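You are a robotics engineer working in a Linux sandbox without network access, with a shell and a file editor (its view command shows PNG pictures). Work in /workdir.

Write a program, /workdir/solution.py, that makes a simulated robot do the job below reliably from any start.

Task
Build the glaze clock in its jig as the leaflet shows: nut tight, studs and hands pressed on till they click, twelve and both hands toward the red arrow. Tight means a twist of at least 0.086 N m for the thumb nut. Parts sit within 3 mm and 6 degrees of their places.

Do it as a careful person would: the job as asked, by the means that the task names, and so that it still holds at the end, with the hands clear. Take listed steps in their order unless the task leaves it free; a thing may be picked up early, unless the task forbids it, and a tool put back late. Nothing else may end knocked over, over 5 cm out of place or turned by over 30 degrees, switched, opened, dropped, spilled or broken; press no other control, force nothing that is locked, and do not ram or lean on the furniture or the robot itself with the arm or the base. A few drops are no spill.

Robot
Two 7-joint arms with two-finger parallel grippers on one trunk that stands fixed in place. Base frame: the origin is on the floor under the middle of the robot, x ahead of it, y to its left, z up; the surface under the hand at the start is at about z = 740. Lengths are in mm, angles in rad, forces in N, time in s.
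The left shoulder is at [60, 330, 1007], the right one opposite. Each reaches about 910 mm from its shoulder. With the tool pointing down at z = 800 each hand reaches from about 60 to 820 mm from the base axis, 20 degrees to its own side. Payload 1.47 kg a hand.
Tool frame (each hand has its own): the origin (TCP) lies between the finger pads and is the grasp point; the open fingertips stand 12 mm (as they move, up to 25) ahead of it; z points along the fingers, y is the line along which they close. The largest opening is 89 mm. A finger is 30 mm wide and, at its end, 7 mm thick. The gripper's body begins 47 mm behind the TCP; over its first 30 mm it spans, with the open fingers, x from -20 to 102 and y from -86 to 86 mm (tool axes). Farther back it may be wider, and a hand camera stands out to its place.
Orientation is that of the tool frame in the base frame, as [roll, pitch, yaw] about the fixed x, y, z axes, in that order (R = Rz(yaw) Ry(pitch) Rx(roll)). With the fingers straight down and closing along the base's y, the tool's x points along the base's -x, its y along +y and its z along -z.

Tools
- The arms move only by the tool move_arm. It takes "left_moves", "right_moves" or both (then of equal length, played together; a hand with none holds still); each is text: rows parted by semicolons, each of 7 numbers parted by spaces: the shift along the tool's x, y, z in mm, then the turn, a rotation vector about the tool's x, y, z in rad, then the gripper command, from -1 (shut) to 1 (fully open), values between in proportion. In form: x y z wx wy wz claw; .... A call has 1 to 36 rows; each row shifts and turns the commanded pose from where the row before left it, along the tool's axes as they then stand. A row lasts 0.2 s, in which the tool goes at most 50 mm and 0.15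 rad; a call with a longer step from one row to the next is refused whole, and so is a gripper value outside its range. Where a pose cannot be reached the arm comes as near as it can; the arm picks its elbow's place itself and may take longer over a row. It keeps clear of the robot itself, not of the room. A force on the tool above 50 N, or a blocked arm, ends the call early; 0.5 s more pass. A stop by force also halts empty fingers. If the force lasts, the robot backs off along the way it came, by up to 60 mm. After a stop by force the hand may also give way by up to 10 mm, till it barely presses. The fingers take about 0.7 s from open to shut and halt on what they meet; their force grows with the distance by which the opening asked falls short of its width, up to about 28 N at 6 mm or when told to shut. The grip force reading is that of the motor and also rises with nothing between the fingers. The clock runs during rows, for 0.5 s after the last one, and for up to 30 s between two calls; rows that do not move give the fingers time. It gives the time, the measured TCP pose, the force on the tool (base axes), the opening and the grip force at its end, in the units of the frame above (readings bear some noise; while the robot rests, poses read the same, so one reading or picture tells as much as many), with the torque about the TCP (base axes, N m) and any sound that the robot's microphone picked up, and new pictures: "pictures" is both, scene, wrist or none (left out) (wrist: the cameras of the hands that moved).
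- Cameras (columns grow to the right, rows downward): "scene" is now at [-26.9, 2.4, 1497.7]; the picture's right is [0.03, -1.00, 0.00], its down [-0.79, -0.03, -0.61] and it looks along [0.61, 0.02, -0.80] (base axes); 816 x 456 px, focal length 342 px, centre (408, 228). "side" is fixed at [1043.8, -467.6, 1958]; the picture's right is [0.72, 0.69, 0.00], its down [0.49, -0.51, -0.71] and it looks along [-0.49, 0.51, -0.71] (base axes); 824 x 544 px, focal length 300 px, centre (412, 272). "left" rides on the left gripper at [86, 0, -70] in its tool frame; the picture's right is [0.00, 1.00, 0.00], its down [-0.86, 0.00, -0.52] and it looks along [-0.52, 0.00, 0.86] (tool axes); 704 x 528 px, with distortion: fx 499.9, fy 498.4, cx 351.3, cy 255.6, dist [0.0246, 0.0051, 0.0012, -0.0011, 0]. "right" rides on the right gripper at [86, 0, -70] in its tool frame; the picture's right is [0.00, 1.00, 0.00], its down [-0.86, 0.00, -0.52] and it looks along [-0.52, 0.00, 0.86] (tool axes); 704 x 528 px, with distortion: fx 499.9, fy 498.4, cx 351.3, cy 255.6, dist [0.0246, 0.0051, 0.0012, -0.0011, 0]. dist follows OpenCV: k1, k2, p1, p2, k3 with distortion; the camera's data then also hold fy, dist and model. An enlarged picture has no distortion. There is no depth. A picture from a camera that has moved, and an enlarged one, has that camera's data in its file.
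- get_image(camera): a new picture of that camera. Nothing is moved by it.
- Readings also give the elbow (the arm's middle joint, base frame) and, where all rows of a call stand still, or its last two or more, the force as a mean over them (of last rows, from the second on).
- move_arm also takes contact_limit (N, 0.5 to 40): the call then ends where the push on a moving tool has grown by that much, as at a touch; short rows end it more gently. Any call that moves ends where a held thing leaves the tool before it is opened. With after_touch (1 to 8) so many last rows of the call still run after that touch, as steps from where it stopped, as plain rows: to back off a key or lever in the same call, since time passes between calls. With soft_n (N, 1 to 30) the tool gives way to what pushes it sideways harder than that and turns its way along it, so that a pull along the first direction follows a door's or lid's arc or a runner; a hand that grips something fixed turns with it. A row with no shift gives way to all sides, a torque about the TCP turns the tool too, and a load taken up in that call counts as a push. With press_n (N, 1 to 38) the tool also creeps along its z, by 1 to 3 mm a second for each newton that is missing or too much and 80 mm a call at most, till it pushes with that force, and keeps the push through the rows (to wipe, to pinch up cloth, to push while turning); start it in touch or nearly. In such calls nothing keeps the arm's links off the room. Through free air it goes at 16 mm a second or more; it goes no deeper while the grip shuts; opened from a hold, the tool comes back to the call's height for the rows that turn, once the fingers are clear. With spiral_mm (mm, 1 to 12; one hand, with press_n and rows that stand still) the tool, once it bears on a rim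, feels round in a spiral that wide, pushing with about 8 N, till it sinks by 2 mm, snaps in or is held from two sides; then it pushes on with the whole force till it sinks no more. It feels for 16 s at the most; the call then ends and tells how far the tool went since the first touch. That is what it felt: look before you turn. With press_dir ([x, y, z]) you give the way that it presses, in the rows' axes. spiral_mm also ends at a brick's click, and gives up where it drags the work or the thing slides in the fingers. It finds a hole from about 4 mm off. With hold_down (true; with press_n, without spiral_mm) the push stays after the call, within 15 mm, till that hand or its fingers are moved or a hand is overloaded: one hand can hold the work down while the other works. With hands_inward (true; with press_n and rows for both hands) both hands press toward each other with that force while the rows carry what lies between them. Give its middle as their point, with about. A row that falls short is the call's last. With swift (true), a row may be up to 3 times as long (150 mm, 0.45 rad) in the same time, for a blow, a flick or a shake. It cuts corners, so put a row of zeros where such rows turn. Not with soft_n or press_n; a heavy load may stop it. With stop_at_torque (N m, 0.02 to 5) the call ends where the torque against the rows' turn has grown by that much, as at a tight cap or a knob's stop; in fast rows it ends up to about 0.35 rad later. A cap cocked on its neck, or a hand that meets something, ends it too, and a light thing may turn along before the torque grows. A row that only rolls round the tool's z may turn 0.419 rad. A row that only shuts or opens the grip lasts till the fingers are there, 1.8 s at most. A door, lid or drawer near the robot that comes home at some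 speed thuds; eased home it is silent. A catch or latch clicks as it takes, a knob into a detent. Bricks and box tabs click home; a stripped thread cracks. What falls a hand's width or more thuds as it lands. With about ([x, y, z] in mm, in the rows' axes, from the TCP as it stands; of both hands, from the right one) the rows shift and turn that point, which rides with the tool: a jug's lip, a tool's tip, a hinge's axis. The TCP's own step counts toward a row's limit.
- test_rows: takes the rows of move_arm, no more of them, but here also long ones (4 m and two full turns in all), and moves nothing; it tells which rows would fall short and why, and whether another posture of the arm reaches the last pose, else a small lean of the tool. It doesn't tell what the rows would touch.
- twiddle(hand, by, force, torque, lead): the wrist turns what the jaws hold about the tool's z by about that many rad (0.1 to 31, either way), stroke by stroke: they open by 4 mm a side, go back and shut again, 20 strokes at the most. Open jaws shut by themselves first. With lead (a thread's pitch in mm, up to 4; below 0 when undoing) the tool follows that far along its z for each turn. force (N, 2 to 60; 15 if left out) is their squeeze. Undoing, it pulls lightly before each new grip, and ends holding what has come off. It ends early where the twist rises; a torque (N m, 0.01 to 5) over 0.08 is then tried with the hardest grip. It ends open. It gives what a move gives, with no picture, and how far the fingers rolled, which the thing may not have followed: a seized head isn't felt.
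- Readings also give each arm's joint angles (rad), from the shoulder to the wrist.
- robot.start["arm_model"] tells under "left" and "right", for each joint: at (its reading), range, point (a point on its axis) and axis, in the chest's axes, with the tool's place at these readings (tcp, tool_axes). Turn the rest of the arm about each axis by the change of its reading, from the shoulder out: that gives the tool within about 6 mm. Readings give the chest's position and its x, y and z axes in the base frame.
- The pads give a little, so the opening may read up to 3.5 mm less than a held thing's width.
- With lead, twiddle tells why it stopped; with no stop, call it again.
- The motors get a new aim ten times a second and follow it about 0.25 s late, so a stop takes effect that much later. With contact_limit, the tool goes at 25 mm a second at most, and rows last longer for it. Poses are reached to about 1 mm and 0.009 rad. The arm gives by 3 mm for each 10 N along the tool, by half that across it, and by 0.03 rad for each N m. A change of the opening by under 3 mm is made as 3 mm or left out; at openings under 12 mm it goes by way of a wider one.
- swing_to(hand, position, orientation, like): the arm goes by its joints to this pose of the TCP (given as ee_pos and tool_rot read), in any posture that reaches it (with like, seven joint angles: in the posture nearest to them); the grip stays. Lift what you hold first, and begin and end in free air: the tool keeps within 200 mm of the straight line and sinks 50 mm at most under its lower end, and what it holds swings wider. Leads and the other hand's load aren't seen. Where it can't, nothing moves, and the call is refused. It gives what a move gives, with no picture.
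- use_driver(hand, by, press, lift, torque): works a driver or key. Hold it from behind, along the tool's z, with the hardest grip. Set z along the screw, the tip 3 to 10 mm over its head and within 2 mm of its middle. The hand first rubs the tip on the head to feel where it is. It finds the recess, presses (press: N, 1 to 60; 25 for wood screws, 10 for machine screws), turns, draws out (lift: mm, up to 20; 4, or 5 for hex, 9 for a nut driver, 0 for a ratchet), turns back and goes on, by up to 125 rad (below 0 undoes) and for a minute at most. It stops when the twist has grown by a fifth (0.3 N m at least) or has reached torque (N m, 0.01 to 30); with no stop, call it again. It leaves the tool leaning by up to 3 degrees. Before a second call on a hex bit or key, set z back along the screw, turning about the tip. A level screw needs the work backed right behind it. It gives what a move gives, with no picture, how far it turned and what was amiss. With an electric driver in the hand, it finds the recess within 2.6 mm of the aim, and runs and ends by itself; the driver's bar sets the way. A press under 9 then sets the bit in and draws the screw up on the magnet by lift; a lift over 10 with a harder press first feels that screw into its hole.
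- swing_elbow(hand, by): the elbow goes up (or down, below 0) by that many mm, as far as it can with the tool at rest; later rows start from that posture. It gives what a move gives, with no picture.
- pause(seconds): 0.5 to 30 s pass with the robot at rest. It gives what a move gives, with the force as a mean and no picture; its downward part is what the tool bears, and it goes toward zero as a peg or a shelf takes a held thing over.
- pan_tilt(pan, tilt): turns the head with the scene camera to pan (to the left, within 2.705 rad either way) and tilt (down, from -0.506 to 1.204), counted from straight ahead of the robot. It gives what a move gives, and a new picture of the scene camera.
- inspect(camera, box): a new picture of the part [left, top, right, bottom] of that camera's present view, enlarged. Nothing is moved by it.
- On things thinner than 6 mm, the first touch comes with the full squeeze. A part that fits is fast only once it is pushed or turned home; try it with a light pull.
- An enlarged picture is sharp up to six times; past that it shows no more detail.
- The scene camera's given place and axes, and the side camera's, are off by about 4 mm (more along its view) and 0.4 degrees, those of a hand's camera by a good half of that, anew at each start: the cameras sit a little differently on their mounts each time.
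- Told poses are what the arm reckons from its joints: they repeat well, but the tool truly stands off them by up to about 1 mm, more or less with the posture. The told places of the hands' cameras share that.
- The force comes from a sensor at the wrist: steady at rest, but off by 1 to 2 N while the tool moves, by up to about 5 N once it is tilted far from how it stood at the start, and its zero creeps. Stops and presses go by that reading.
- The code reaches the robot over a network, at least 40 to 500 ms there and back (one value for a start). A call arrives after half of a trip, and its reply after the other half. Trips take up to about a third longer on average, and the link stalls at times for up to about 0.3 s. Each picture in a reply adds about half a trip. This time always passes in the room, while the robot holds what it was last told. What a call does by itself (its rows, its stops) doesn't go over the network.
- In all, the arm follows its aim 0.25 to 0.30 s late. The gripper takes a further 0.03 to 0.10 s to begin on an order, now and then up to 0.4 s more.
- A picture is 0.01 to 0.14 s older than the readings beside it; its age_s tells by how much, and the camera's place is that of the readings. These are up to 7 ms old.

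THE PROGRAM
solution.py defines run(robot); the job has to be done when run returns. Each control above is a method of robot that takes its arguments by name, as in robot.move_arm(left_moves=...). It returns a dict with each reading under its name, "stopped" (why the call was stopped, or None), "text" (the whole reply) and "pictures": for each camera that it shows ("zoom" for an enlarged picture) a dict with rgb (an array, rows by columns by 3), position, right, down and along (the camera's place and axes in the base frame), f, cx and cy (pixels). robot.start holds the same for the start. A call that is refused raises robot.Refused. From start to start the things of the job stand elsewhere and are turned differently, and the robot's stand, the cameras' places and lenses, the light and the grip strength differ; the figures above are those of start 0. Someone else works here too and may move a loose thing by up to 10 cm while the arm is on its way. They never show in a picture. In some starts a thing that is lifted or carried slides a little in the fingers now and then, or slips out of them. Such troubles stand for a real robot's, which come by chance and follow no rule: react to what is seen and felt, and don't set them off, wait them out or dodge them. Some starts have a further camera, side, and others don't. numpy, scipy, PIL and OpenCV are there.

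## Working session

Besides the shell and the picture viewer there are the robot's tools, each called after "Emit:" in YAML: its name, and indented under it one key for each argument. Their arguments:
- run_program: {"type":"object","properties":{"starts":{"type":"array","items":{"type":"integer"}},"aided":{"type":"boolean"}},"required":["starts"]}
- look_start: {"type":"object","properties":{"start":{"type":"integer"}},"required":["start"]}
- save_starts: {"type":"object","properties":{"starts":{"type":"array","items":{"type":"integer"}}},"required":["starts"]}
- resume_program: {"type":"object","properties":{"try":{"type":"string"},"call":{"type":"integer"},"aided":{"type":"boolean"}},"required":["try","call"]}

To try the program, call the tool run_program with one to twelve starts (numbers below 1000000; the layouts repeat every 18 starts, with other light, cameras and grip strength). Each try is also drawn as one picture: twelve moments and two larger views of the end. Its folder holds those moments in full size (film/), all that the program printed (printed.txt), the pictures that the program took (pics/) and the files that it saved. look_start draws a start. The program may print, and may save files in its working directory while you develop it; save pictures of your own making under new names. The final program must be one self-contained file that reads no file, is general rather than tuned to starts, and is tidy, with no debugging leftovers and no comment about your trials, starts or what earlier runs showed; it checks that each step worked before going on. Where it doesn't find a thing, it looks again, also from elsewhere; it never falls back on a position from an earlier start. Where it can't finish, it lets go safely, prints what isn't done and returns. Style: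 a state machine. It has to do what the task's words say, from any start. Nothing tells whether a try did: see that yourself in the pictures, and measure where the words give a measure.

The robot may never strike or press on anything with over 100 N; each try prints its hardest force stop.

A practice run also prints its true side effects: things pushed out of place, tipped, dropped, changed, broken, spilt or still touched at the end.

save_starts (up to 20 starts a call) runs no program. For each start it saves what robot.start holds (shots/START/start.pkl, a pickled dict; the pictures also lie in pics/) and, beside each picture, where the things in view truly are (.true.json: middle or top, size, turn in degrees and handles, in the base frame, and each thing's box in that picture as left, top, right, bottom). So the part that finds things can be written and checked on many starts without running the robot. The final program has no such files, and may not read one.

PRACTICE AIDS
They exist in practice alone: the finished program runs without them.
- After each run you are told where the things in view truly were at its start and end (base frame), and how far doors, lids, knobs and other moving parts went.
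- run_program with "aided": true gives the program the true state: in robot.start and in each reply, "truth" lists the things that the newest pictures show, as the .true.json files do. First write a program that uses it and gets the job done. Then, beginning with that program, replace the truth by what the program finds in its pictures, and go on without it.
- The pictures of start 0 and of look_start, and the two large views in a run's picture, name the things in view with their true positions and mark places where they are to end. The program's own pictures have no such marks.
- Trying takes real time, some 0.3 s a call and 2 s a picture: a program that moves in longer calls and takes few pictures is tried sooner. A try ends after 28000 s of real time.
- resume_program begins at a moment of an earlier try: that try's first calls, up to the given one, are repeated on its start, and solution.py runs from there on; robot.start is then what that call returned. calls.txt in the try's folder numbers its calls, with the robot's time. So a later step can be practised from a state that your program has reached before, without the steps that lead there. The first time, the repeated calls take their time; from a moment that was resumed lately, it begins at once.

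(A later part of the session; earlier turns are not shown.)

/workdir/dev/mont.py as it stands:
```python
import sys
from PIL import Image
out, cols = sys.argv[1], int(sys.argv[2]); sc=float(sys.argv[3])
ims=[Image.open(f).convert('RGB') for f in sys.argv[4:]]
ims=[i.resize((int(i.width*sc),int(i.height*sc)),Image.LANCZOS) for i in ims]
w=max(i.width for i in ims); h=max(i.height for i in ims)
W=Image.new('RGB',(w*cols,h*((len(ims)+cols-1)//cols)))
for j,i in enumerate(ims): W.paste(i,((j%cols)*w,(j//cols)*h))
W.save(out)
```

Emit:
run_program:
  starts: [46,48,39,41,42,45,49,50]

```text
start 46: the program ran to its end; ended at 1299 s after 717 calls; force stops 0; side effects: none; picture: runs/011_start46/film.png
truly, at the start (base frame, mm): clock movement middle [397.0, 52.0, 765.0], turned 63.0 degrees; clock face middle [538.0, 371.0, 750.0], turned 33.0 degrees; brass washer middle [420.0, -118.0, 759.0], turned -87.0 degrees; thumb nut middle [422.0, -164.0, 762.0], turned -87.0 degrees; hour stud middle [651.0, 137.0, 750.0], turned -119.0 degrees; hour stud middle [687.0, 35.0, 748.0], turned -20.0 degrees; hour stud middle [718.0, -153.0, 748.0], turned 86.0 degrees; hour stud middle [696.0, -28.0, 748.0], turned -36.0 degrees; hour stud middle [430.0, 165.0, 748.0], turned 147.0 degrees; hour stud middle [700.0, 22.0, 748.0], turned 153.0 degrees; hour stud middle [705.0, -119.0, 748.0], turned 16.0 degrees; hour stud middle [533.0, -76.0, 748.0], turned -4.0 degrees; hour stud middle [512.0, 152.0, 748.0], turned -31.0 degrees; hour stud middle [507.0, -346.0, 748.0], turned -61.0 degrees; hour stud middle [570.0, -341.0, 748.0], turned -155.0 degrees; hour stud middle [476.0, -315.0, 748.0], turned -95.0 degrees
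truly, at the end (base frame, mm): clock movement middle [574.0, 50.0, 777.0], turned -89.0 degrees; clock face middle [565.0, 50.0, 778.0], turned -88.0 degrees; brass washer middle [565.0, 50.0, 775.0], turned -81.0 degrees; thumb nut middle [565.0, 50.0, 780.0], turned -91.0 degrees; hour stud middle [626.0, 51.0, 779.0], turned 124.0 degrees; hour stud middle [619.0, 21.0, 779.0], turned -167.0 degrees; hour stud middle [597.0, -2.0, 779.0], turned 26.0 degrees; hour stud middle [567.0, -11.0, 779.0], turned -10.0 degrees; hour stud middle [536.0, -4.0, 779.0], turned -17.0 degrees; hour stud middle [513.0, 17.0, 779.0], turned 90.0 degrees; hour stud middle [504.0, 48.0, 779.0], turned 88.0 degrees; hour stud middle [511.0, 78.0, 779.0], turned 75.0 degrees; hour stud middle [533.0, 101.0, 779.0], turned 26.0 degrees; hour stud middle [563.0, 110.0, 779.0], turned 11.0 degrees; hour stud middle [594.0, 103.0, 779.0], turned 152.0 degrees; hour stud middle [617.0, 82.0, 779.0], turned 165.0 degrees
The clock is built.

start 48: the program ran to its end; ended at 840 s after 438 calls; force stops 0; side effects: none; picture: runs/011_start48/film.png
truly, at the start (base frame, mm): clock movement middle [508.0, 25.0, 765.0], turned -153.0 degrees; clock face middle [629.0, 391.0, 750.0], turned 20.0 degrees; brass washer middle [526.0, -156.0, 759.0], turned -84.0 degrees; thumb nut middle [531.0, -202.0, 762.0], turned -84.0 degrees; hour stud middle [684.0, -67.0, 748.0], turned -10.0 degrees; hour stud middle [447.0, -207.0, 748.0], turned -62.0 degrees; hour stud middle [562.0, -53.0, 748.0], turned 13.0 degrees; hour stud middle [594.0, -98.0, 748.0], turned -19.0 degrees; hour stud middle [695.0, 148.0, 748.0], turned -19.0 degrees; hour stud middle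 [689.0, -381.0, 748.0], turned -17.0 degrees; hour stud middle [560.0, -109.0, 750.0], turned -76.0 degrees; hour stud middle [806.0, -213.0, 748.0], turned 35.0 degrees; hour stud middle [578.0, 226.0, 748.0], turned 5.0 degrees; hour stud middle [651.0, -71.0, 748.0], turned 4.0 degrees; hour stud middle [783.0, 58.0, 748.0], turned 13.0 degrees; hour stud middle [794.0, -35.0, 748.0], turned -98.0 degrees
truly, at the end (base frame, mm): clock movement middle [674.0, 50.0, 777.0], turned -88.0 degrees; clock face middle [665.0, 50.0, 778.0], turned -90.0 degrees; brass washer middle [664.0, 50.0, 775.0], turned -62.0 degrees; thumb nut middle [665.0, 50.0, 780.0], turned -71.0 degrees; hour stud middle [496.0, -81.0, 748.0], turned 85.0 degrees; hour stud middle [447.0, -207.0, 748.0], turned -62.0 degrees; hour stud middle [562.0, -53.0, 748.0], turned 13.0 degrees; hour stud middle [594.0, -98.0, 748.0], turned -19.0 degrees; hour stud middle [503.0, 150.0, 748.0], turned 22.0 degrees; hour stud middle [689.0, -381.0, 748.0], turned -17.0 degrees; hour stud middle [560.0, -109.0, 750.0], turned -76.0 degrees; hour stud middle [806.0, -213.0, 748.0], turned 35.0 degrees; hour stud middle [578.0, 226.0, 748.0], turned 5.0 degrees; hour stud middle [498.0, 19.0, 748.0], turned 4.0 degrees; hour stud middle [503.0, 78.0, 748.0], turned -161.0 degrees; hour stud middle [794.0, -35.0, 748.0], turned -98.0 degrees
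Not fitted: red stud, orange stud, yellow stud, green stud, teal stud, blue stud, purple stud, pink stud, white stud, tan stud, brown stud, black stud, hour hand, minute hand; the hole for the red stud is out of reach.

start 39: the program ran to its end; ended at 982 s after 541 calls; force stops 0; side effects: none; picture: runs/011_start39/film.png
truly, at the start (base frame, mm): clock movement middle [395.0, 215.0, 765.0], turned 12.0 degrees; clock face middle [582.0, 185.0, 750.0], turned -99.0 degrees; brass washer middle [475.0, -176.0, 759.0], turned -90.0 degrees; thumb nut middle [475.0, -222.0, 762.0], turned -90.0 degrees; hour stud middle [617.0, -452.0, 748.0], turned 44.0 degrees; hour stud middle [350.0, -374.0, 748.0], turned 147.0 degrees; hour stud middle [563.0, -379.0, 748.0], turned 60.0 degrees; hour stud middle [697.0, -3.0, 748.0], turned 139.0 degrees; hour stud middle [555.0, -208.0, 748.0], turned -145.0 degrees; hour stud middle [660.0, -429.0, 748.0], turned -28.0 degrees; hour stud middle [417.0, -364.0, 748.0], turned -26.0 degrees; hour stud middle [385.0, -179.0, 748.0], turned 17.0 degrees; hour stud middle [433.0, -124.0, 748.0], turned 137.0 degrees; hour stud middle [488.0, -110.0, 748.0], turned 24.0 degrees; hour stud middle [722.0, -252.0, 748.0], turned 106.0 degrees; hour stud middle [372.0, -106.0, 748.0], turned -29.0 degrees
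truly, at the end (base frame, mm): clock movement middle [574.0, 0.0, 777.0], turned -89.0 degrees; clock face middle [565.0, 0.0, 778.0], turned -90.0 degrees; brass washer middle [565.0, 0.0, 775.0], turned -79.0 degrees; thumb nut middle [565.0, 0.0, 780.0], turned -80.0 degrees; hour stud middle [626.0, 1.0, 779.0], turned 81.0 degrees; hour stud middle [618.0, -30.0, 779.0], turned 67.0 degrees; hour stud middle [596.0, -52.0, 779.0], turned 17.0 degrees; hour stud middle [566.0, -61.0, 779.0], turned -10.0 degrees; hour stud middle [535.0, -53.0, 779.0], turned -130.0 degrees; hour stud middle [513.0, -30.0, 779.0], turned 109.0 degrees; hour stud middle [504.0, 0.0, 779.0], turned 82.0 degrees; hour stud middle [512.0, 31.0, 779.0], turned 35.0 degrees; hour stud middle [535.0, 53.0, 779.0], turned 20.0 degrees; hour stud middle [565.0, 61.0, 779.0], turned -7.0 degrees; hour stud middle [722.0, -252.0, 748.0], turned 106.0 degrees; hour stud middle [372.0, -106.0, 748.0], turned -29.0 degrees
Not fitted: brown stud, black stud, hour hand, minute hand; no hand can get at the brown stud.

start 41: the program ran to its end; ended at 1263 s after 720 calls; force stops 0; side effects: none; picture: runs/011_start41/film.png
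truly, at the start (base frame, mm): clock movement middle [450.0, -47.0, 765.0], turned -120.0 degrees; clock face middle [613.0, 150.0, 750.0], turned -175.0 degrees; brass washer middle [525.0, -226.0, 759.0], turned -90.0 degrees; thumb nut middle [525.0, -272.0, 762.0], turned -90.0 degrees; hour stud middle [622.0, -454.0, 748.0], turned -109.0 degrees; hour stud middle [606.0, -281.0, 748.0], turned 82.0 degrees; hour stud middle [447.0, -99.0, 748.0], turned 64.0 degrees; hour stud middle [459.0, -319.0, 748.0], turned -26.0 degrees; hour stud middle [737.0, -66.0, 748.0], turned 175.0 degrees; hour stud middle [551.0, -418.0, 748.0], turned 97.0 degrees; hour stud middle [614.0, -149.0, 748.0], turned 154.0 degrees; hour stud middle [467.0, -204.0, 748.0], turned 31.0 degrees; hour stud middle [437.0, 40.0, 748.0], turned 162.0 degrees; hour stud middle [450.0, -232.0, 748.0], turned 99.0 degrees; hour stud middle [725.0, -178.0, 748.0], turned -158.0 degrees; hour stud middle [454.0, -263.0, 748.0], turned -23.0 degrees
truly, at the end (base frame, mm): clock movement middle [624.0, -50.0, 777.0], turned -89.0 degrees; clock face middle [615.0, -49.0, 778.0], turned -90.0 degrees; brass washer middle [615.0, -50.0, 775.0], turned -77.0 degrees; thumb nut middle [615.0, -50.0, 780.0], turned -82.0 degrees; hour stud middle [676.0, -50.0, 779.0], turned -102.0 degrees; hour stud middle [668.0, -80.0, 779.0], turned 52.0 degrees; hour stud middle [645.0, -102.0, 779.0], turned -144.0 degrees; hour stud middle [615.0, -110.0, 779.0], turned -86.0 degrees; hour stud middle [584.0, -102.0, 779.0], turned -92.0 degrees; hour stud middle [562.0, -80.0, 779.0], turned -67.0 degrees; hour stud middle [554.0, -49.0, 779.0], turned 80.0 degrees; hour stud middle [562.0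, -19.0, 779.0], turned -164.0 degrees; hour stud middle [585.0, 4.0, 779.0], turned 40.0 degrees; hour stud middle [615.0, 12.0, 779.0], turned -15.0 degrees; hour stud middle [646.0, 3.0, 779.0], turned -41.0 degrees; hour stud middle [668.0, -19.0, 779.0], turned -88.0 degrees
The clock is built.

start 42: the program ran to its end; ended at 1097 s after 654 calls; force stops 0; side effects: none; picture: runs/011_start42/film.png
truly, at the start (base frame, mm): clock movement middle [301.0, 191.0, 765.0], turned 142.0 degrees; clock face middle [453.0, 262.0, 750.0], turned -178.0 degrees; brass washer middle [389.0, -135.0, 759.0], turned -88.0 degrees; thumb nut middle [390.0, -181.0, 762.0], turned -88.0 degrees; hour stud middle [282.0, 53.0, 748.0], turned 162.0 degrees; hour stud middle [246.0, -99.0, 748.0], turned 82.0 degrees; hour stud middle [344.0, -199.0, 748.0], turned -45.0 degrees; hour stud middle [624.0, 43.0, 748.0], turned -53.0 degrees; hour stud middle [358.0, -125.0, 748.0], turned 46.0 degrees; hour stud middle [305.0, -25.0, 748.0], turned 41.0 degrees; hour stud middle [560.0, -396.0, 748.0], turned 14.0 degrees; hour stud middle [533.0, -333.0, 748.0], turned -90.0 degrees; hour stud middle [328.0, 67.0, 749.0], turned 163.0 degrees; hour stud middle [441.0, -371.0, 748.0], turned -167.0 degrees; hour stud middle [572.0, -43.0, 748.0], turned -67.0 degrees; hour stud middle [403.0, -82.0, 748.0], turned -31.0 degrees
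truly, at the end (base frame, mm): clock movement middle [474.0, 50.0, 777.0], turned -89.0 degrees; clock face middle [465.0, 49.0, 778.0], turned -90.0 degrees; brass washer middle [466.0, 50.0, 775.0], turned -57.0 degrees; thumb nut middle [465.0, 50.0, 780.0], turned -90.0 degrees; hour stud middle [526.0, 49.0, 779.0], turned 99.0 degrees; hour stud middle [518.0, 19.0, 779.0], turned 70.0 degrees; hour stud middle [496.0, -4.0, 779.0], turned 28.0 degrees; hour stud middle [465.0, -12.0, 779.0], turned 6.0 degrees; hour stud middle [435.0, -3.0, 779.0], turned -41.0 degrees; hour stud middle [412.0, 19.0, 779.0], turned 127.0 degrees; hour stud middle [404.0, 50.0, 779.0], turned 83.0 degrees; hour stud middle [413.0, 80.0, 779.0], turned 52.0 degrees; hour stud middle [435.0, 102.0, 779.0], turned 58.0 degrees; hour stud middle [466.0, 110.0, 779.0], turned 6.0 degrees; hour stud middle [496.0, 102.0, 779.0], turned 175.0 degrees; hour stud middle [518.0, 80.0, 779.0], turned 163.0 degrees
The clock is built.

start 45: the program ran to its end; ended at 1077 s after 619 calls; force stops 0; side effects: none; picture: runs/011_start45/film.png
truly, at the start (base frame, mm): clock movement middle [410.0, 145.0, 765.0], turned 11.0 degrees; clock face middle [512.0, 356.0, 750.0], turned 131.0 degrees; brass washer middle [469.0, -135.0, 759.0], turned -93.0 degrees; thumb nut middle [467.0, -181.0, 762.0], turned -93.0 degrees; hour stud middle [394.0, -3.0, 748.0], turned 177.0 degrees; hour stud middle [696.0, 155.0, 748.0], turned 110.0 degrees; hour stud middle [384.0, -232.0, 748.0], turned 78.0 degrees; hour stud middle [375.0, -134.0, 748.0], turned -49.0 degrees; hour stud middle [591.0, -45.0, 748.0], turned 168.0 degrees; hour stud middle [484.0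, -328.0, 748.0], turned -16.0 degrees; hour stud middle [393.0, -54.0, 748.0], turned -60.0 degrees; hour stud middle [397.0, -359.0, 748.0], turned -101.0 degrees; hour stud middle [597.0, -383.0, 748.0], turned 26.0 degrees; hour stud middle [713.0, -197.0, 748.0], turned -56.0 degrees; hour stud middle [665.0, -48.0, 748.0], turned -123.0 degrees; hour stud middle [466.0, -39.0, 748.0], turned 15.0 degrees
truly, at the end (base frame, mm): clock movement middle [574.0, 50.0, 777.0], turned -88.0 degrees; clock face middle [565.0, 50.0, 778.0], turned -90.0 degrees; brass washer middle [565.0, 50.0, 775.0], turned -82.0 degrees; thumb nut middle [565.0, 50.0, 780.0], turned -92.0 degrees; hour stud middle [626.0, 50.0, 779.0], turned 76.0 degrees; hour stud middle [618.0, 20.0, 779.0], turned 46.0 degrees; hour stud middle [596.0, -3.0, 779.0], turned 29.0 degrees; hour stud middle [565.0, -11.0, 779.0], turned -6.0 degrees; hour stud middle [535.0, -3.0, 779.0], turned 108.0 degrees; hour stud middle [513.0, 19.0, 779.0], turned 126.0 degrees; hour stud middle [504.0, 50.0, 779.0], turned 95.0 degrees; hour stud middle [512.0, 80.0, 779.0], turned 49.0 degrees; hour stud middle [535.0, 103.0, 779.0], turned 21.0 degrees; hour stud middle [672.0, -375.0, 748.0], turned -16.0 degrees; hour stud middle [665.0, -48.0, 748.0], turned -123.0 degrees; hour stud middle [466.0, -39.0, 748.0], turned 15.0 degrees
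Not fitted: tan stud, brown stud, black stud, hour hand, minute hand; the right arm fell short of its goal.

start 49: the program ran to its end; ended at 1227 s after 655 calls; force stops 0; side effects: none; picture: runs/011_start49/film.png
truly, at the start (base frame, mm): clock movement middle [416.0, 33.0, 765.0], turned -95.0 degrees; clock face middle [509.0, 330.0, 750.0], turned -6.0 degrees; brass washer middle [475.0, -76.0, 759.0], turned -90.0 degrees; thumb nut middle [475.0, -122.0, 762.0], turned -90.0 degrees; hour stud middle [685.0, -134.0, 748.0], turned 156.0 degrees; hour stud middle [415.0, -58.0, 748.0], turned -157.0 degrees; hour stud middle [496.0, -305.0, 748.0], turned 55.0 degrees; hour stud middle [407.0, 85.0, 748.0], turned 121.0 degrees; hour stud middle [529.0, -351.0, 748.0], turned -167.0 degrees; hour stud middle [617.0, -321.0, 748.0], turned -23.0 degrees; hour stud middle [476.0, 3.0, 748.0], turned -116.0 degrees; hour stud middle [578.0, -356.0, 748.0], turned 95.0 degrees; hour stud middle [684.0, 104.0, 750.0], turned 125.0 degrees; hour stud middle [402.0, -69.0, 748.0], turned -164.0 degrees; hour stud middle [387.0, -41.0, 750.0], turned -9.0 degrees; hour stud middle [686.0, 2.0, 748.0], turned 79.0 degrees
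truly, at the end (base frame, mm): clock movement middle [574.0, 100.0, 777.0], turned -89.0 degrees; clock face middle [565.0, 100.0, 778.0], turned -92.0 degrees; brass washer middle [565.0, 100.0, 775.0], turned -82.0 degrees; thumb nut middle [565.0, 100.0, 780.0], turned -91.0 degrees; hour stud middle [626.0, 98.0, 779.0], turned 75.0 degrees; hour stud middle [617.0, 68.0, 779.0], turned 121.0 degrees; hour stud middle [594.0, 46.0, 779.0], turned 20.0 degrees; hour stud middle [563.0, 39.0, 779.0], turned 4.0 degrees; hour stud middle [533.0, 48.0, 779.0], turned 151.0 degrees; hour stud middle [511.0, 71.0, 779.0], turned 107.0 degrees; hour stud middle [504.0, 102.0, 779.0], turned 151.0 degrees; hour stud middle [513.0, 132.0, 779.0], turned 71.0 degrees; hour stud middle [536.0, 154.0, 779.0], turned 94.0 degrees; hour stud middle [567.0, 161.0, 779.0], turned -15.0 degrees; hour stud middle [597.0, 152.0, 779.0], turned 12.0 degrees; hour stud middle [619.0, 129.0, 779.0], turned 109.0 degrees
The clock is built.

start 50: the program ran to its end; ended at 589 s after 217 calls; force stops 1, the hardest at 53 N; side effects: none; picture: runs/011_start50/film.png
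truly, at the start (base frame, mm): clock movement middle [452.0, 277.0, 765.0], turned 172.0 degrees; clock face middle [663.0, 502.0, 750.0], turned -179.0 degrees; brass washer middle [525.0, 24.0, 759.0], turned -90.0 degrees; thumb nut middle [525.0, -22.0, 762.0], turned -90.0 degrees; hour stud middle [752.0, 230.0, 748.0], turned 136.0 degrees; hour stud middle [502.0, 281.0, 748.0], turned -90.0 degrees; hour stud middle [460.0, -158.0, 748.0], turned 42.0 degrees; hour stud middle [537.0, 61.0, 748.0], turned -34.0 degrees; hour stud middle [638.0, -222.0, 751.0], turned 87.0 degrees; hour stud middle [761.0, -78.0, 748.0], turned 66.0 degrees; hour stud middle [644.0, -191.0, 748.0], turned -84.0 degrees; hour stud middle [773.0, -120.0, 749.0], turned -36.0 degrees; hour stud middle [455.0, 167.0, 748.0], turned 81.0 degrees; hour stud middle [404.0, 18.0, 748.0], turned 7.0 degrees; hour stud middle [773.0, 45.0, 748.0], turned 75.0 degrees; hour stud middle [704.0, -167.0, 748.0], turned 118.0 degrees
truly, at the end (base frame, mm): clock movement middle [639.0, 443.0, 765.0], turned -152.0 degrees; clock face middle [618.0, 200.0, 778.0], turned -90.0 degrees; brass washer middle [593.0, 206.0, 775.0], turned -27.0 degrees; thumb nut middle [615.0, 203.0, 778.0], turned -75.0 degrees; hour stud middle [752.0, 230.0, 748.0], turned 136.0 degrees; hour stud middle [502.0, 281.0, 748.0], turned -90.0 degrees; hour stud middle [460.0, -158.0, 748.0], turned 42.0 degrees; hour stud middle [537.0, 62.0, 748.0], turned -34.0 degrees; hour stud middle [638.0, -222.0, 751.0], turned 87.0 degrees; hour stud middle [761.0, -78.0, 748.0], turned 66.0 degrees; hour stud middle [644.0, -191.0, 748.0], turned -84.0 degrees; hour stud middle [773.0, -120.0, 749.0],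 turned -36.0 degrees; hour stud middle [455.0, 167.0, 748.0], turned 81.0 degrees; hour stud middle [404.0, 18.0, 748.0], turned 7.0 degrees; hour stud middle [773.0, 45.0, 748.0], turned 75.0 degrees; hour stud middle [704.0, -167.0, 748.0], turned 118.0 degrees
Not fitted: nut, red stud, orange stud, yellow stud, green stud, teal stud, blue stud, purple stud, pink stud, white stud, tan stud, brown stud, black stud, hour hand, minute hand; the left arm fell short of its goal.
```

```bash
cd /workdir; python dev/sum.py 011 9 | cut -c1-170
```

```text
011_start39 t=982.4 shifts=13 rubs=6 faceyaw=[0.009]..[0.007] hands=[]
  L821 t928.6 TAKE_STUD brown stud: no hand can get at the brown stud
  L832 t933.1 TAKE_STUD brown stud: no hand can get at the brown stud
  L845 t939.4 TAKE_STUD brown stud: no hand can get at the brown stud
  L856 t944.0 TAKE_STUD brown stud: no hand can get at the brown stud
  L867 t948.6 TAKE_STUD brown stud: no hand can get at the brown stud
  L878 t953.1 TAKE_STUD brown stud: no hand can get at the brown stud
  L889 t957.9 TAKE_STUD brown stud: no hand can get at the brown stud
  L902 t964.2 TAKE_STUD brown stud: no hand can get at the brown stud
  L913 t968.8 TAKE_STUD brown stud: no hand can get at the brown stud
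011_start41 t=1262.9 shifts=11 rubs=1 faceyaw=[0.002]..[-0.005] hands=['[-0.005, -0.005, -0.008]']
  L507 t613.1 TAKE_STUD green stud: the green stud is no longer where it was
011_start42 t=1096.5 shifts=9 rubs=6 faceyaw=[-0.002]..[-0.005] hands=['[-0.005, -0.003, -0.005]']
  L732 t788.5 TAKE_STUD white stud: the white stud is no longer where it was
  L745 t795.3 TAKE_STUD white stud: the white stud is no longer where it was
  L952 t985.1 TAKE_STUD black stud: the black stud is no longer where it was
011_start45 t=1076.7 shifts=15 rubs=1 faceyaw=[0.009]..[0.005] hands=[]
  L816 t923.8 TAKE_STUD tan stud: the right arm fell short of its goal
  L833 t937.6 TAKE_STUD tan stud: the right arm fell short of its goal
  L851 t952.5 TAKE_STUD tan stud: the right arm fell short of its goal
  L868 t966.4 TAKE_STUD tan stud: the right arm fell short of its goal
  L886 t981.2 TAKE_STUD tan stud: the right arm fell short of its goal
  L904 t996.3 TAKE_STUD tan stud: the right arm fell short of its goal
  L921 t1010.0 TAKE_STUD tan stud: the right arm fell short of its goal
  L939 t1025.3 TAKE_STUD tan stud: the right arm fell short of its goal
  L956 t1039.0 TAKE_STUD tan stud: the right arm fell short of its goal
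011_start46 t=1298.9 shifts=9 rubs=6 faceyaw=[0.001]..[0.034] hands=['[0.034, -0.003, -0.004]']
  L55 t29.3 TAKE_LARGE_PART movement: the movement is no longer where it was
011_start48 t=840.0 shifts=16 rubs=1 faceyaw=[-0.001]..[-0.003] hands=[]
  L319 t464.4 HAND_OVER red stud: the hole for the red stud is out of reach
  L344 t485.0 HAND_OVER red stud: the hole for the red stud is out of reach
  L369 t503.4 HAND_OVER red stud: the hole for the red stud is out of reach
  L435 t563.4 HAND_OVER red stud: the hole for the red stud is out of reach
  L480 t602.1 HAND_OVER red stud: the hole for the red stud is out of reach
  L609 t713.9 HAND_OVER red stud: the hole for the red stud is out of reach
  L654 t751.4 HAND_OVER red stud: the hole for the red stud is out of reach
  L739 t827.2 HAND_OVER red stud: the hole for the red stud is out of reach
011_start49 t=1227.0 shifts=6 rubs=11 faceyaw=[-0.005]..[-0.026] hands=['[-0.026, 0.002, -0.008]']
  L128 t99.8 SET_ON face: the face does not go into its place
011_start50 t=588.7 shifts=0 rubs=1 faceyaw=[0.005]..[0.005] hands=[]
  L96 t69.5 SET_ON face: the left arm was stopped in row 26 (left hand): the force on the tool passed its limit at 53 N (the reading
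  L111 t77.1 SET_ON face: the face does not go into its place
  L227 t514.8 TIGHTEN_NUT nut: the nut does not come tight
  L239 t522.5 CHECK_PART nut: the left arm fell short of its goal
  L251 t530.8 CHECK_PART nut: the left arm fell short of its goal
  L262 t536.6 CHECK_PART nut: the left arm fell short of its goal
  L273 t542.4 CHECK_PART nut: the left arm fell short of its goal
  L284 t548.1 CHECK_PART nut: the left arm fell short of its goal
  L295 t554.0 CHECK_PART nut: the left arm fell short of its goal
```

```bash
cd /workdir && grep -n "" runs/011_start50/log.txt | sed -n '30,135p' | grep -v " saw \|stud .* stud" | cut -c1-190
```

```text
46:== NEXT_PART 
47:== LOCATE movement
48:   24.5 l move5  p[415.9, 291.5, 863.7] w88.9 F[-0.5, 0.0, -0.1] q3=0.202 e21 
49:n004_located_movement at [453.3 286.7 740.8]
52:== TAKE_LARGE_PART movement
53:      grip for movement cost 0.5 -> 0.5 room 11.4 left slide 0.0 width 8.0 gap 16 lean 0.00 roll -1.07
54:   28.0 l move12  p[453.3, 286.5, 814.5] w52.1 F[0.1, -0.2, -0.2] q3=0.096 e1 
55:n005_take_movement share 0.68/136 at [453.3 286.5 740.8]
56:      moved by [ 0.05 -0.21  0.  ]
57:   29.3 l move1  p[453.6, 286.4, 814.6] w24.1 F[0.1, -0.2, -0.1] q3=0.096 e1 
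58:   30.1 l move1  p[453.2, 286.0, 805.1] w24.1 F[-0.4, 0.1, 0.1] q3=0.096 e2 
59:   32.2 l move7 {'contact_limit': 5.0} p[454.1, 286.0, 784.6] w24.1 F[0.3, 0.2, -0.4] q3=0.094 e4 
60:   33.4 l move1  p[454.1, 286.0, 784.6] w7.7 F[0.3, 0.3, -0.2] q3=0.094 e4 
61:== SET_ON movement
62:   37.1 l move15  p[615.7, 200.2, 839.7] w7.7 F[-0.1, 0.2, -0.9] q3=-0.045 e5 
63:n006_held_movement share 0.77/105 at [614.7 200.8 795. ]
64:      held change [-0.43 -0.93  0.98] [0.003 0.028 0.   ]
65:      jig change [-1.29  0.    0.  ] share 0.73/45
66:   40.3 l move2  p[616.5, 201.1, 814.4] w7.7 F[0.5, 0.3, -0.6] q3=-0.035 e4 
67:   42.6 l move7 {'contact_limit': 3} p[616.5, 200.8, 797.1] w7.7 F[0.2, 0.0, -0.9] q3=-0.035 e4 stopped in row 7 (left hand): the force on the tool changed by as much as was asked; the co
68:      seat miss [ 0.35 -0.39  0.37]
69:   43.6 l move1  p[616.6, 200.8, 797.2] w19.6 F[0.2, 0.0, -0.3] q3=-0.035 e4 
70:   44.5 l move1  p[616.5, 201.5, 842.1] w19.6 F[-0.3, 0.2, -0.2] q3=-0.037 e4 
71:== CHECK_MOVEMENT movement
72:   45.5 l move2  p[614.4, 202.4, 877.0] w88.9 F[0.1, 0.3, -0.2] q3=-0.003 e1 
73:   48.4 l move11  p[614.7, 201.5, 877.4] w88.9 F[0.0, 0.2, -0.3] q3=0.232 e21 
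74:n007_seated_movement share 0.75/257 at [616.4 201.3 753.1]
75:      off [2.14 0.19 1.1 ] -0.001
78:== NEXT_PART movement
79:== LOCATE face
80:   52.4 l move14  p[637.8, 496.4, 918.9] w88.9 F[0.0, 0.3, -0.1] q3=-0.12 e9 
81:   53.2 l move1  p[637.6, 496.7, 919.6] w88.9 F[-0.3, 0.6, 0.1] q3=-0.12 e9 
82:   54.0 l move1  p[638.7, 495.8, 920.6] w88.9 F[0.0, 0.2, 0.0] q3=-0.117 e8 
83:n008_located_face at [663.9 503.2 746.5]
84:== TAKE_LARGE_PART face
85:      grip for face cost 0.6 -> 0.6 room 7.8 left slide 0.0 width 8.0 gap 16 lean 0.00 roll -1.11
86:   57.9 l move14  p[722.0, 561.6, 822.3] w52.1 F[0.0, 0.4, -0.1] q3=0.033 e2 
87:   58.7 l move1  p[721.4, 561.9, 802.9] w52.1 F[0.0, 0.2, 0.8] q3=0.033 e3 
88:n009_take_face share 0.85/97 at [664.1 503.  746.5]
89:      moved by [ 0.15 -0.19  0.  ]
90:   59.9 l move1  p[721.3, 561.8, 802.4] w24.1 F[0.0, 0.3, -0.2] q3=0.033 e3 
91:   60.7 l move1  p[721.8, 561.6, 793.5] w24.1 F[0.1, 0.3, 0.0] q3=0.033 e3 
92:   62.7 l move7 {'contact_limit': 5.0} p[721.6, 561.9, 772.3] w24.1 F[-0.2, 0.2, -0.2] q3=0.033 e2 
93:   63.8 l move1  p[721.7, 561.7, 772.3] w4.9 F[0.2, 0.0, -0.1] q3=0.033 e2 
94:== SET_ON face
95:   69.5 l move30  p[514.6, 316.9, 855.3] w6.3 F[-4.0, 3.8, -0.9] q3=-0.07 e3 stopped in row 26 (left hand): the force on the tool passed its limit at 53 N (the readings are from after the
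96:!! the left arm was stopped in row 26 (left hand): the force on the tool passed its limit at 53 N (the readings are from after the stop); the commanded pose is now the measured one
97:== RECOVER face
98:   70.5 l move1  p[516.3, 315.3, 895.5] w8.4 F[0.1, 0.3, -3.6] q3=-0.066 e2 
99:== SET_ON face
100:   72.1 l move5  p[558.4, 259.8, 847.5] w5.2 F[0.2, 0.3, -2.4] q3=-0.028 e2 
101:n010_held_face share 0.97/97 at [615.8 201.2 812.8]
102:      held change [-0.53 -0.24  8.95] [0.082 0.006 0.006]
103:   73.2 l move1  p[557.0, 260.7, 840.6] w5.2 F[0.3, 0.3, -3.1] q3=-0.016 e2 
104:   74.7 l move13 {'contact_limit': 3} p[556.6, 260.8, 833.2] w4.9 F[0.1, 0.1, -2.3] q3=-0.014 e2 stopped in row 5 (left hand): the force on the tool changed by as much as was asked; the 
105:      seat miss [-0.34 -0.29 30.42]
106:   75.9 l move3 {'press_n': 5} p[557.3, 261.5, 830.8] w4.9 F[-0.7, 1.8, 0.5] q3=-0.012 e2 
107:      seat miss [ 0.36  0.41 28.02]
108:      seat miss [ 0.36  0.41 28.02]
109:   77.1 l move10 {'contact_limit': 3} p[557.4, 261.8, 829.0] w4.9 F[0.0, 0.2, -0.8] q3=-0.01 e1 stopped in row 3 (left hand): the force on the tool changed by as much as was asked; the c
110:      seat miss [ 0.46  0.71 26.22]
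111:!! the face does not go into its place
112:== RECOVER face
113:   78.1 l move1  p[556.5, 260.7, 868.4] w6.6 F[0.8, 0.2, -3.7] q3=-0.017 e2 
114:   83.6 l move24  p[725.1, 563.2, 822.3] w5.6 F[-0.1, 0.4, -2.9] q3=0.024 e0 
115:   84.4 l move1  p[725.1, 562.4, 822.4] w5.6 F[-0.3, 0.3, -3.0] q3=0.024 e1 
116:   85.5 l move1  p[722.3, 562.4, 821.7] w5.6 F[0.0, 0.2, -3.1] q3=0.023 e0 
117:   86.4 l move1  p[722.4, 562.6, 821.8] w5.6 F[0.0, 0.1, -3.3] q3=0.023 e0 left hand out of reach, approached as far as the arm can: row 1 (row 1: the arm is stretched; short by 3.0 mm a
118:   87.2 l move1  p[722.4, 562.6, 821.9] w5.6 F[0.1, 0.4, -3.0] q3=0.023 e0 
119:   88.1 l move1  p[723.0, 562.5, 820.3] w5.6 F[0.3, 0.9, -2.3] q3=0.026 e0 
120:   91.9 l move16 {'contact_limit': 3} p[722.7, 563.2, 782.3] w4.9 F[-0.3, -0.4, -1.4] q3=0.03 e1 stopped in row 16 (left hand): the force on the tool changed by as much as was asked; the
121:   92.9 l move1  p[722.7, 563.2, 782.4] w19.9 F[0.2, 0.5, -0.1] q3=0.03 e1 
122:   93.9 l move1  p[722.0, 562.3, 829.6] w19.9 F[-0.1, 0.4, 0.3] q3=0.021 e1 
123:== NEXT_PART face
124:== LOCATE face
125:   97.6 l move15  p[637.9, 496.2, 926.3] w88.9 F[0.5, 0.4, -0.1] q3=-0.134 e9 
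126:   98.4 l move1  p[637.5, 496.3, 926.0] w88.9 F[0.4, 0.4, 0.0] q3=-0.134 e9 
127:   99.2 l move1  p[637.0, 495.5, 928.8] w88.9 F[-0.1, 0.4, 0.1] q3=-0.138 e9 
128:n011_located_face at [663.9 504.  759. ]
129:== TAKE_LARGE_PART face
130:      grip for face cost 0.6 -> 0.6 room 7.8 left slide 0.0 width 8.0 gap 16 lean 0.13 roll -0.98
131:   102.5 l move11  p[613.1, 450.2, 826.4] w52.1 F[0.7, 0.4, -0.3] q3=0.07 e8 
132:n012_take_face share 0.77/111 at [664. 504. 759.]
133:      moved by [0.1  0.08 0.  ]
134:   103.8 l move1  p[612.9, 449.9, 826.0] w24.1 F[0.3, 0.2, -0.3] q3=0.07 e8 
135:   104.6 l move1  p[611.7, 449.9, 815.7] w24.1 F[-0.3, 0.2, 0.1] q3=0.07 e8 
```

```bash
cd /workdir && python dev/mont.py /tmp/m.png 3 0.66 runs/011_start50/n00[89]*.jpg runs/011_start50/n01[0-3]*.jpg; grep -n "^n0" runs/011_start50/log.txt | sed -n 10,24p | cut -c1-120; sed -n 95p runs/011_start50/log.txt; grep -n "move_arm" runs/011_start50/calls.txt | awk 'NR>=24 && NR<=34' | cut -c1-200
```

```text
101:n010_held_face share 0.97/97 at [615.8 201.2 812.8]
128:n011_located_face at [663.9 504.  759. ]
132:n012_take_face share 0.77/111 at [664. 504. 759.]
140:n013_held_face share 0.98/98 at [616.1 200.8 813.6]
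149:n014_seated_face share 0.92/240 at [618.  200.6 774.9]
153:n015_located_washer at [525.3  24.7 758. ]
158:n016_take_washer share 0.88/59 at [524.8  24.7 758. ]
166:n017_held_washer share 0.92/48 at [618.9 201.8 813.7]
179:n018_check_washer share 1.00/60 at [617.5 201.4 773.5]
187:n019_located_nut at [525.6 -20.5 758. ]
193:n020_take_nut share 0.87/67 at [524.9 -20.7 758. ]
201:n021_held_nut share 0.93/56 at [618.9 202.4 814.3]
   69.5 l move30  p[514.6, 316.9, 855.3] w6.3 F[-4.0, 3.8, -0.9] q3=-0.07 e3 stopped in row 26 (left hand): the force on the tool passed its limit at 53 N (the readings are from after the stop); the commanded pose is now the measured one
43:43 60.7 s move_arm
44:44 62.7 s move_arm
45:45 63.8 s move_arm
46:46 69.5 s move_arm
47:47 70.5 s move_arm
48:48 72.1 s move_arm
50:50 73.2 s move_arm
51:51 74.7 s move_arm
52:52 75.9 s move_arm
53:53 77.1 s move_arm
54:54 78.1 s move_arm
```

View /tmp/m.png

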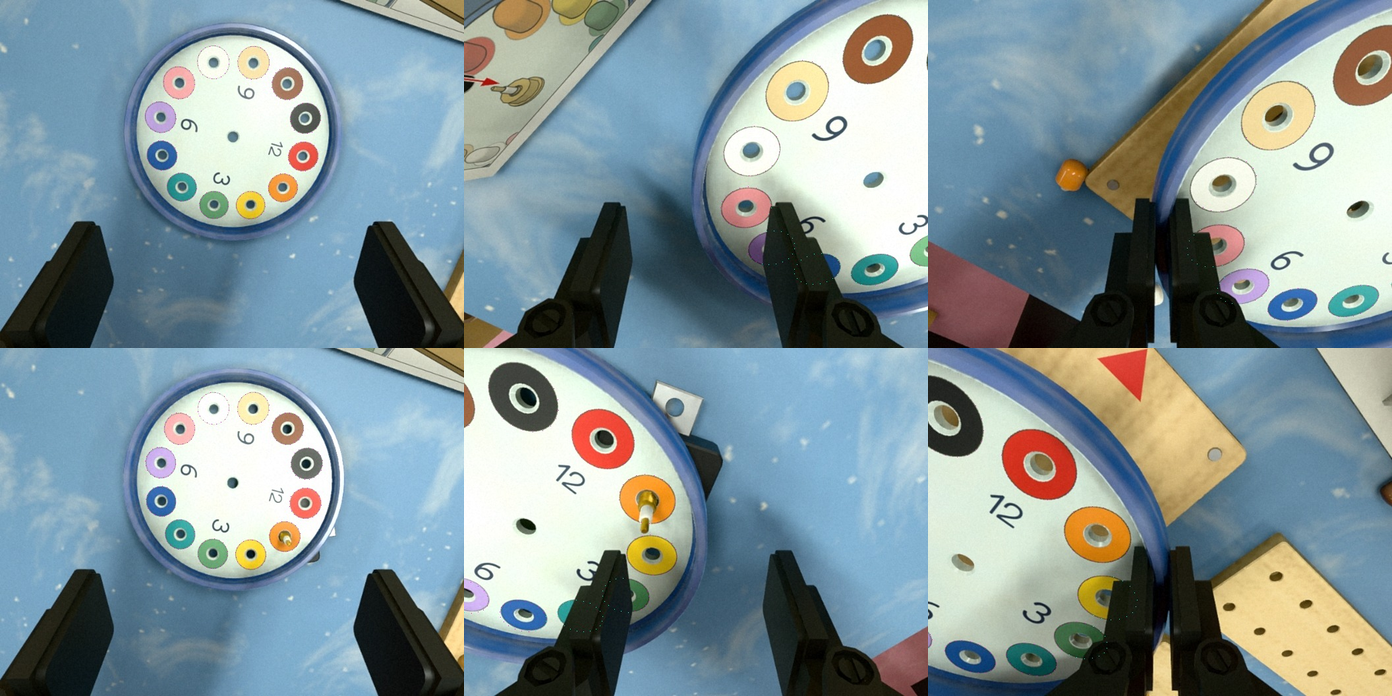

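```bash
cd /workdir && grep -n "" runs/011_start45/log.txt | sed -n '772,833p' | grep -v " saw " | cut -c1-230; grep -n "" runs/011_start39/log.txt | sed -n '810,822p' | cut -c1-200; grep -n "" runs/011_start49/log.txt | sed -n '116,130p' | cut -c1-170; ls runs/011_start39 | grep brown | head -2;  ls runs/011_start45 | grep "tan.*jpg" | head -8
```

```text
772:n072_check_white_stud share 0.88/56 at [534.9 102.3 775. ]
773:      sits [ 0.17 -0.11  0.71] -0.000
774:== NEXT_PART white stud
775:== LOCATE tan stud
776:   877.0 l move11  p[301.2, 419.9, 961.3] w50.0 F[-0.8, -0.1, 0.4] q3=-0.501 e136 
777:   878.5 l move1  p[300.5, 419.7, 961.5] w50.0 F[-0.2, -0.2, 0.2] q3=-0.499 e135 
778:   879.4 l move1  p[299.8, 420.9, 960.3] w50.0 F[-0.8, -0.1, 0.1] q3=-0.503 e136 
779:   883.1 r move10  p[665.0, -208.4, 821.9] w88.7 F[1.1, 0.3, -0.7] q3=0.461 e76 
780:   884.8 r move1  p[665.0, -208.7, 821.0] w88.7 F[1.2, 0.2, -0.6] q3=0.456 e75 
781:   885.7 r move1  p[663.4, -206.4, 821.6] w88.7 F[1.2, 0.2, -0.5] q3=0.44 e74 
782:   886.8 r swin {'by': 400} p[663.4, -206.8, 821.6] w88.7 F[1.2, 0.3, -0.8] q3=0.298 e55 right hand out of reach, approached as far as the arm can: row 1
783:   887.6 r move1  p[663.9, -207.0, 817.4] w88.7 F[1.1, 0.0, -0.7] q3=0.267 e52 
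785:n073_located_tan_stud at [ 717. -195.  748.]
786:== TAKE_STUD tan stud
787:      grip for tan stud cost 5.1 -> 5.3 room 4.3 right slide 0.0 width 19.3 gap 9 lean 0.75 roll -0.17
788:   892.2 r move8  p[704.5, -197.8, 821.9] w55.7 F[1.3, 0.3, -1.1] q3=-0.661 e59 
789:   893.0 r move1  p[704.8, -198.6, 800.7] w55.7 F[1.3, 0.3, -0.8] q3=-0.733 e75 
790:n074_take_tan_stud share 0.92/71 at [ 717.  -195.4  748. ]
791:      moved by [ 0.02 -0.38  0.  ]
792:   894.4 r move1  p[704.5, -197.9, 800.2] w27.6 F[1.1, 0.1, -0.9] q3=-0.735 e76 
793:   895.2 r move1  p[705.0, -198.3, 791.5] w27.6 F[1.2, 0.6, -0.8] q3=-0.752 e82 
794:   897.2 r move7 {'contact_limit': 5.0} p[703.7, -197.8, 770.3] w27.6 F[0.9, 0.4, -0.7] q3=-0.812 e96 
795:   899.2 r move1  p[704.8, -198.2, 770.4] w19.2 F[1.3, 0.4, -0.6] q3=-0.805 e95 
796:   903.8 r move19  p[669.0, -376.5, 821.5] w19.2 F[1.2, -0.1, -0.4] q3=-0.794 e49 
797:   904.9 r move2  p[668.8, -376.2, 795.3] w19.2 F[1.4, -0.2, -0.2] q3=-0.766 e49 
798:   907.1 r move8 {'contact_limit': 3} p[669.0, -376.9, 772.8] w19.2 F[1.3, -0.3, -0.6] q3=-0.745 e47 
799:   908.1 r move1  p[669.0, -376.8, 772.9] w24.9 F[1.3, -0.4, -0.6] q3=-0.745 e47 
800:   909.7 r move1  p[668.9, -376.5, 817.0] w24.9 F[1.2, -0.2, -0.3] q3=-0.785 e49 
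801:== NEXT_PART tan stud
802:== LOCATE tan stud
803:   912.4 r move10  p[633.9, -367.9, 827.5] w88.7 F[0.8, 0.4, -0.1] q3=-1.117 e105 
804:   914.0 r swin {'by': 400} p[633.5, -367.8, 827.6] w88.7 F[0.8, 0.2, -0.3] q3=-0.393 e31 right hand out of reach, approached as far as the arm can: row 1
806:n075_located_tan_stud at [ 673.1 -372.   748. ]
807:== TAKE_STUD tan stud
808:      grip for tan stud cost -6.0 -> -6.0 room 7.3 right slide 3.6 width 6.8 gap 5 lean 0.00 roll 1.30
809:   918.7 r move16  p[629.7, -357.2, 823.3] w40.1 F[0.3, -0.1, 0.3] q3=-0.476 e1 right hand out of reach, approached as far as the arm can: row 15 (row 15: the arm is stretched; short by 23.0 mm and 0.0 rad)
810:   919.5 r move1  p[629.6, -357.1, 823.2] w40.1 F[0.3, 0.1, 0.3] q3=-0.476 e1 
811:   920.4 r move3  p[630.2, -356.7, 823.4] w40.1 F[0.3, 0.2, 0.6] q3=-0.482 e1 right hand out of reach, approached as far as the arm can: row 1 (row 1: the arm is stretched; short by 15.0 mm and 0.0 rad)
812:   921.2 r move1  p[630.2, -357.1, 823.2] w40.1 F[0.3, 0.0, 0.3] q3=-0.482 e1 
813:   922.0 r move3  p[631.2, -357.5, 823.2] w40.1 F[0.0, 0.0, 0.3] q3=-0.485 e3 right hand out of reach, approached as far as the arm can: row 1 (row 1: the arm is stretched; short by 15.0 mm and 0.0 rad)
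814:   922.8 r move1  p[631.1, -357.2, 823.3] w40.1 F[0.3, -0.1, 0.0] q3=-0.485 e3 
815:   923.8 r move3  p[631.7, -357.1, 823.4] w40.1 F[0.3, -0.2, 0.2] q3=-0.499 e2 right hand out of reach, approached as far as the arm can: row 1 (row 1: the arm is stretched; short by 15.0 mm and 0.0 rad)
816:!! the right arm fell short of its goal
817:== RECOVER tan stud
818:   925.3 r move1  p[630.3, -356.7, 864.0] w40.1 F[0.2, -0.1, 0.1] q3=-0.534 e3 
819:== NEXT_PART tan stud
820:== LOCATE tan stud
821:   928.4 r move12  p[634.4, -369.1, 828.1] w88.7 F[0.6, 0.4, -0.2] q3=-0.726 e62 
823:n076_located_tan_stud at [ 673.3 -371.9  748. ]
824:== TAKE_STUD tan stud
825:      grip for tan stud cost -6.0 -> -6.0 room 7.3 right slide 3.6 width 6.8 gap 5 lean 0.00 roll 1.28
826:   932.3 r move16  p[630.7, -357.9, 821.2] w39.5 F[0.0, 0.2, -0.2] q3=-0.534 e2 right hand out of reach, approached as far as the arm can: row 15 (row 15: the arm is stretched; short by 22.0 mm and 0.0 rad)
827:   933.3 r move1  p[631.0, -357.8, 821.4] w39.5 F[0.0, -0.1, 0.4] q3=-0.536 e2 
828:   934.1 r move3  p[631.0, -357.8, 821.4] w39.5 F[0.2, 0.1, 0.3] q3=-0.536 e2 right hand out of reach, approached as far as the arm can: row 1 (row 1: the arm is stretched; short by 15.0 mm and 0.0 rad)
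829:   935.0 r move1  p[631.0, -357.8, 821.4] w39.5 F[0.2, 0.0, 0.3] q3=-0.536 e2 
830:   936.0 r move3  p[631.0, -357.9, 821.4] w39.5 F[0.1, 0.0, 0.4] q3=-0.536 e2 right hand out of reach, approached as far as the arm can: row 1 (row 1: the arm is stretched; short by 15.0 mm and 0.0 rad)
831:   936.8 r move1  p[631.0, -357.9, 821.4] w39.5 F[0.2, -0.1, 0.3] q3=-0.536 e2 
832:   937.6 r move3  p[631.0, -357.9, 821.4] w39.5 F[0.2, 0.1, 0.4] q3=-0.536 e2 right hand out of reach, approached as far as the arm can: row 1 (row 1: the arm is stretched; short by 15.0 mm and 0.0 rad)
833:!! the right arm fell short of its goal
810:n075_check_tan_stud share 0.86/56 at [565.3  60.3 776.2]
811:      sits [-0.1  -0.17  0.77] -0.000
812:== NEXT_PART tan stud
813:== LOCATE brown stud
814:   924.9 l move14  p[299.9, 418.7, 960.4] w50.0 F[0.6, -0.1, -0.4] q3=-0.37 e97 
815:   927.6 r move10  p[668.3, -260.4, 821.2] w88.8 F[0.4, 0.0, -0.1] q3=0.119 e25 
816:   928.6 r move1  p[668.0, -260.3, 810.3] w88.8 F[0.4, 0.0, -0.4] q3=0.079 e22 
817:      saw brown stud [ 726.1 -250.8  749.2] axis [-0.92 -0.37 -0.14] merit 0.88 score 1.43
818:n076_located_brown_stud at [ 726.1 -250.8  749.2]
819:== TAKE_STUD brown stud
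820:      grip for brown stud none
821:!! no hand can get at the brown stud
822:== RECOVER brown stud
116:== SET_ON face
117:   94.3 l move21  p[624.2, 156.7, 847.0] w5.2 F[0.1, 0.2, -2.6] q3=-0.578 e66 
118:n012_held_face share 0.88/95 at [567.2  98.4 813.1]
119:      held change [ 0.59 -0.41  7.47] [ 0.074  0.004 -0.006]
120:   95.8 l move1  p[626.0, 157.2, 839.1] w5.2 F[-0.1, 0.1, -2.8] q3=-0.539 e63 
121:   97.2 l move13 {'contact_limit': 3} p[626.3, 157.4, 834.4] w4.8 F[-0.2, 0.0, -2.8] q3=-0.529 e62 stopped in row 4 (left hand): the force on the tool changed by as m
122:      seat miss [ 0.52 -0.47 32.36]
123:   98.5 l move3 {'press_n': 5} p[625.8, 159.4, 832.0] w4.8 F[1.2, 1.5, 0.1] q3=-0.527 e63 
124:      seat miss [2.000e-02 1.530e+00 2.996e+01]
125:      seat miss [2.000e-02 1.530e+00 2.996e+01]
126:   99.8 l move11 {'contact_limit': 3} p[625.8, 158.6, 830.3] w4.8 F[-0.5, 0.4, -1.1] q3=-0.52 e62 stopped in row 3 (left hand): the force on the tool changed by as mu
127:      seat miss [2.000e-02 7.300e-01 2.826e+01]
128:!! the face does not go into its place
129:== RECOVER face
130:   100.8 l move1  p[625.3, 157.2, 869.8] w8.0 F[0.0, 0.2, -3.4] q3=-0.539 e58 
n076_located_brown_stud.jpg
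n076_located_brown_stud.pkl
n073_located_tan_stud.jpg
n074_take_tan_stud.jpg
n075_located_tan_stud.jpg
n076_located_tan_stud.jpg
n077_located_tan_stud.jpg
n078_located_tan_stud.jpg
n079_located_tan_stud.jpg
n080_located_tan_stud.jpg
```

```bash
cd /workdir && python dev/mont.py /tmp/m.png 2 1 runs/011_start39/n076*.jpg runs/011_start45/n073*.jpg runs/011_start49/n012*.jpg $(ls runs/011_start39/pics/*zoom*.png | sed -n 6p)
```

```text
(no output)
```

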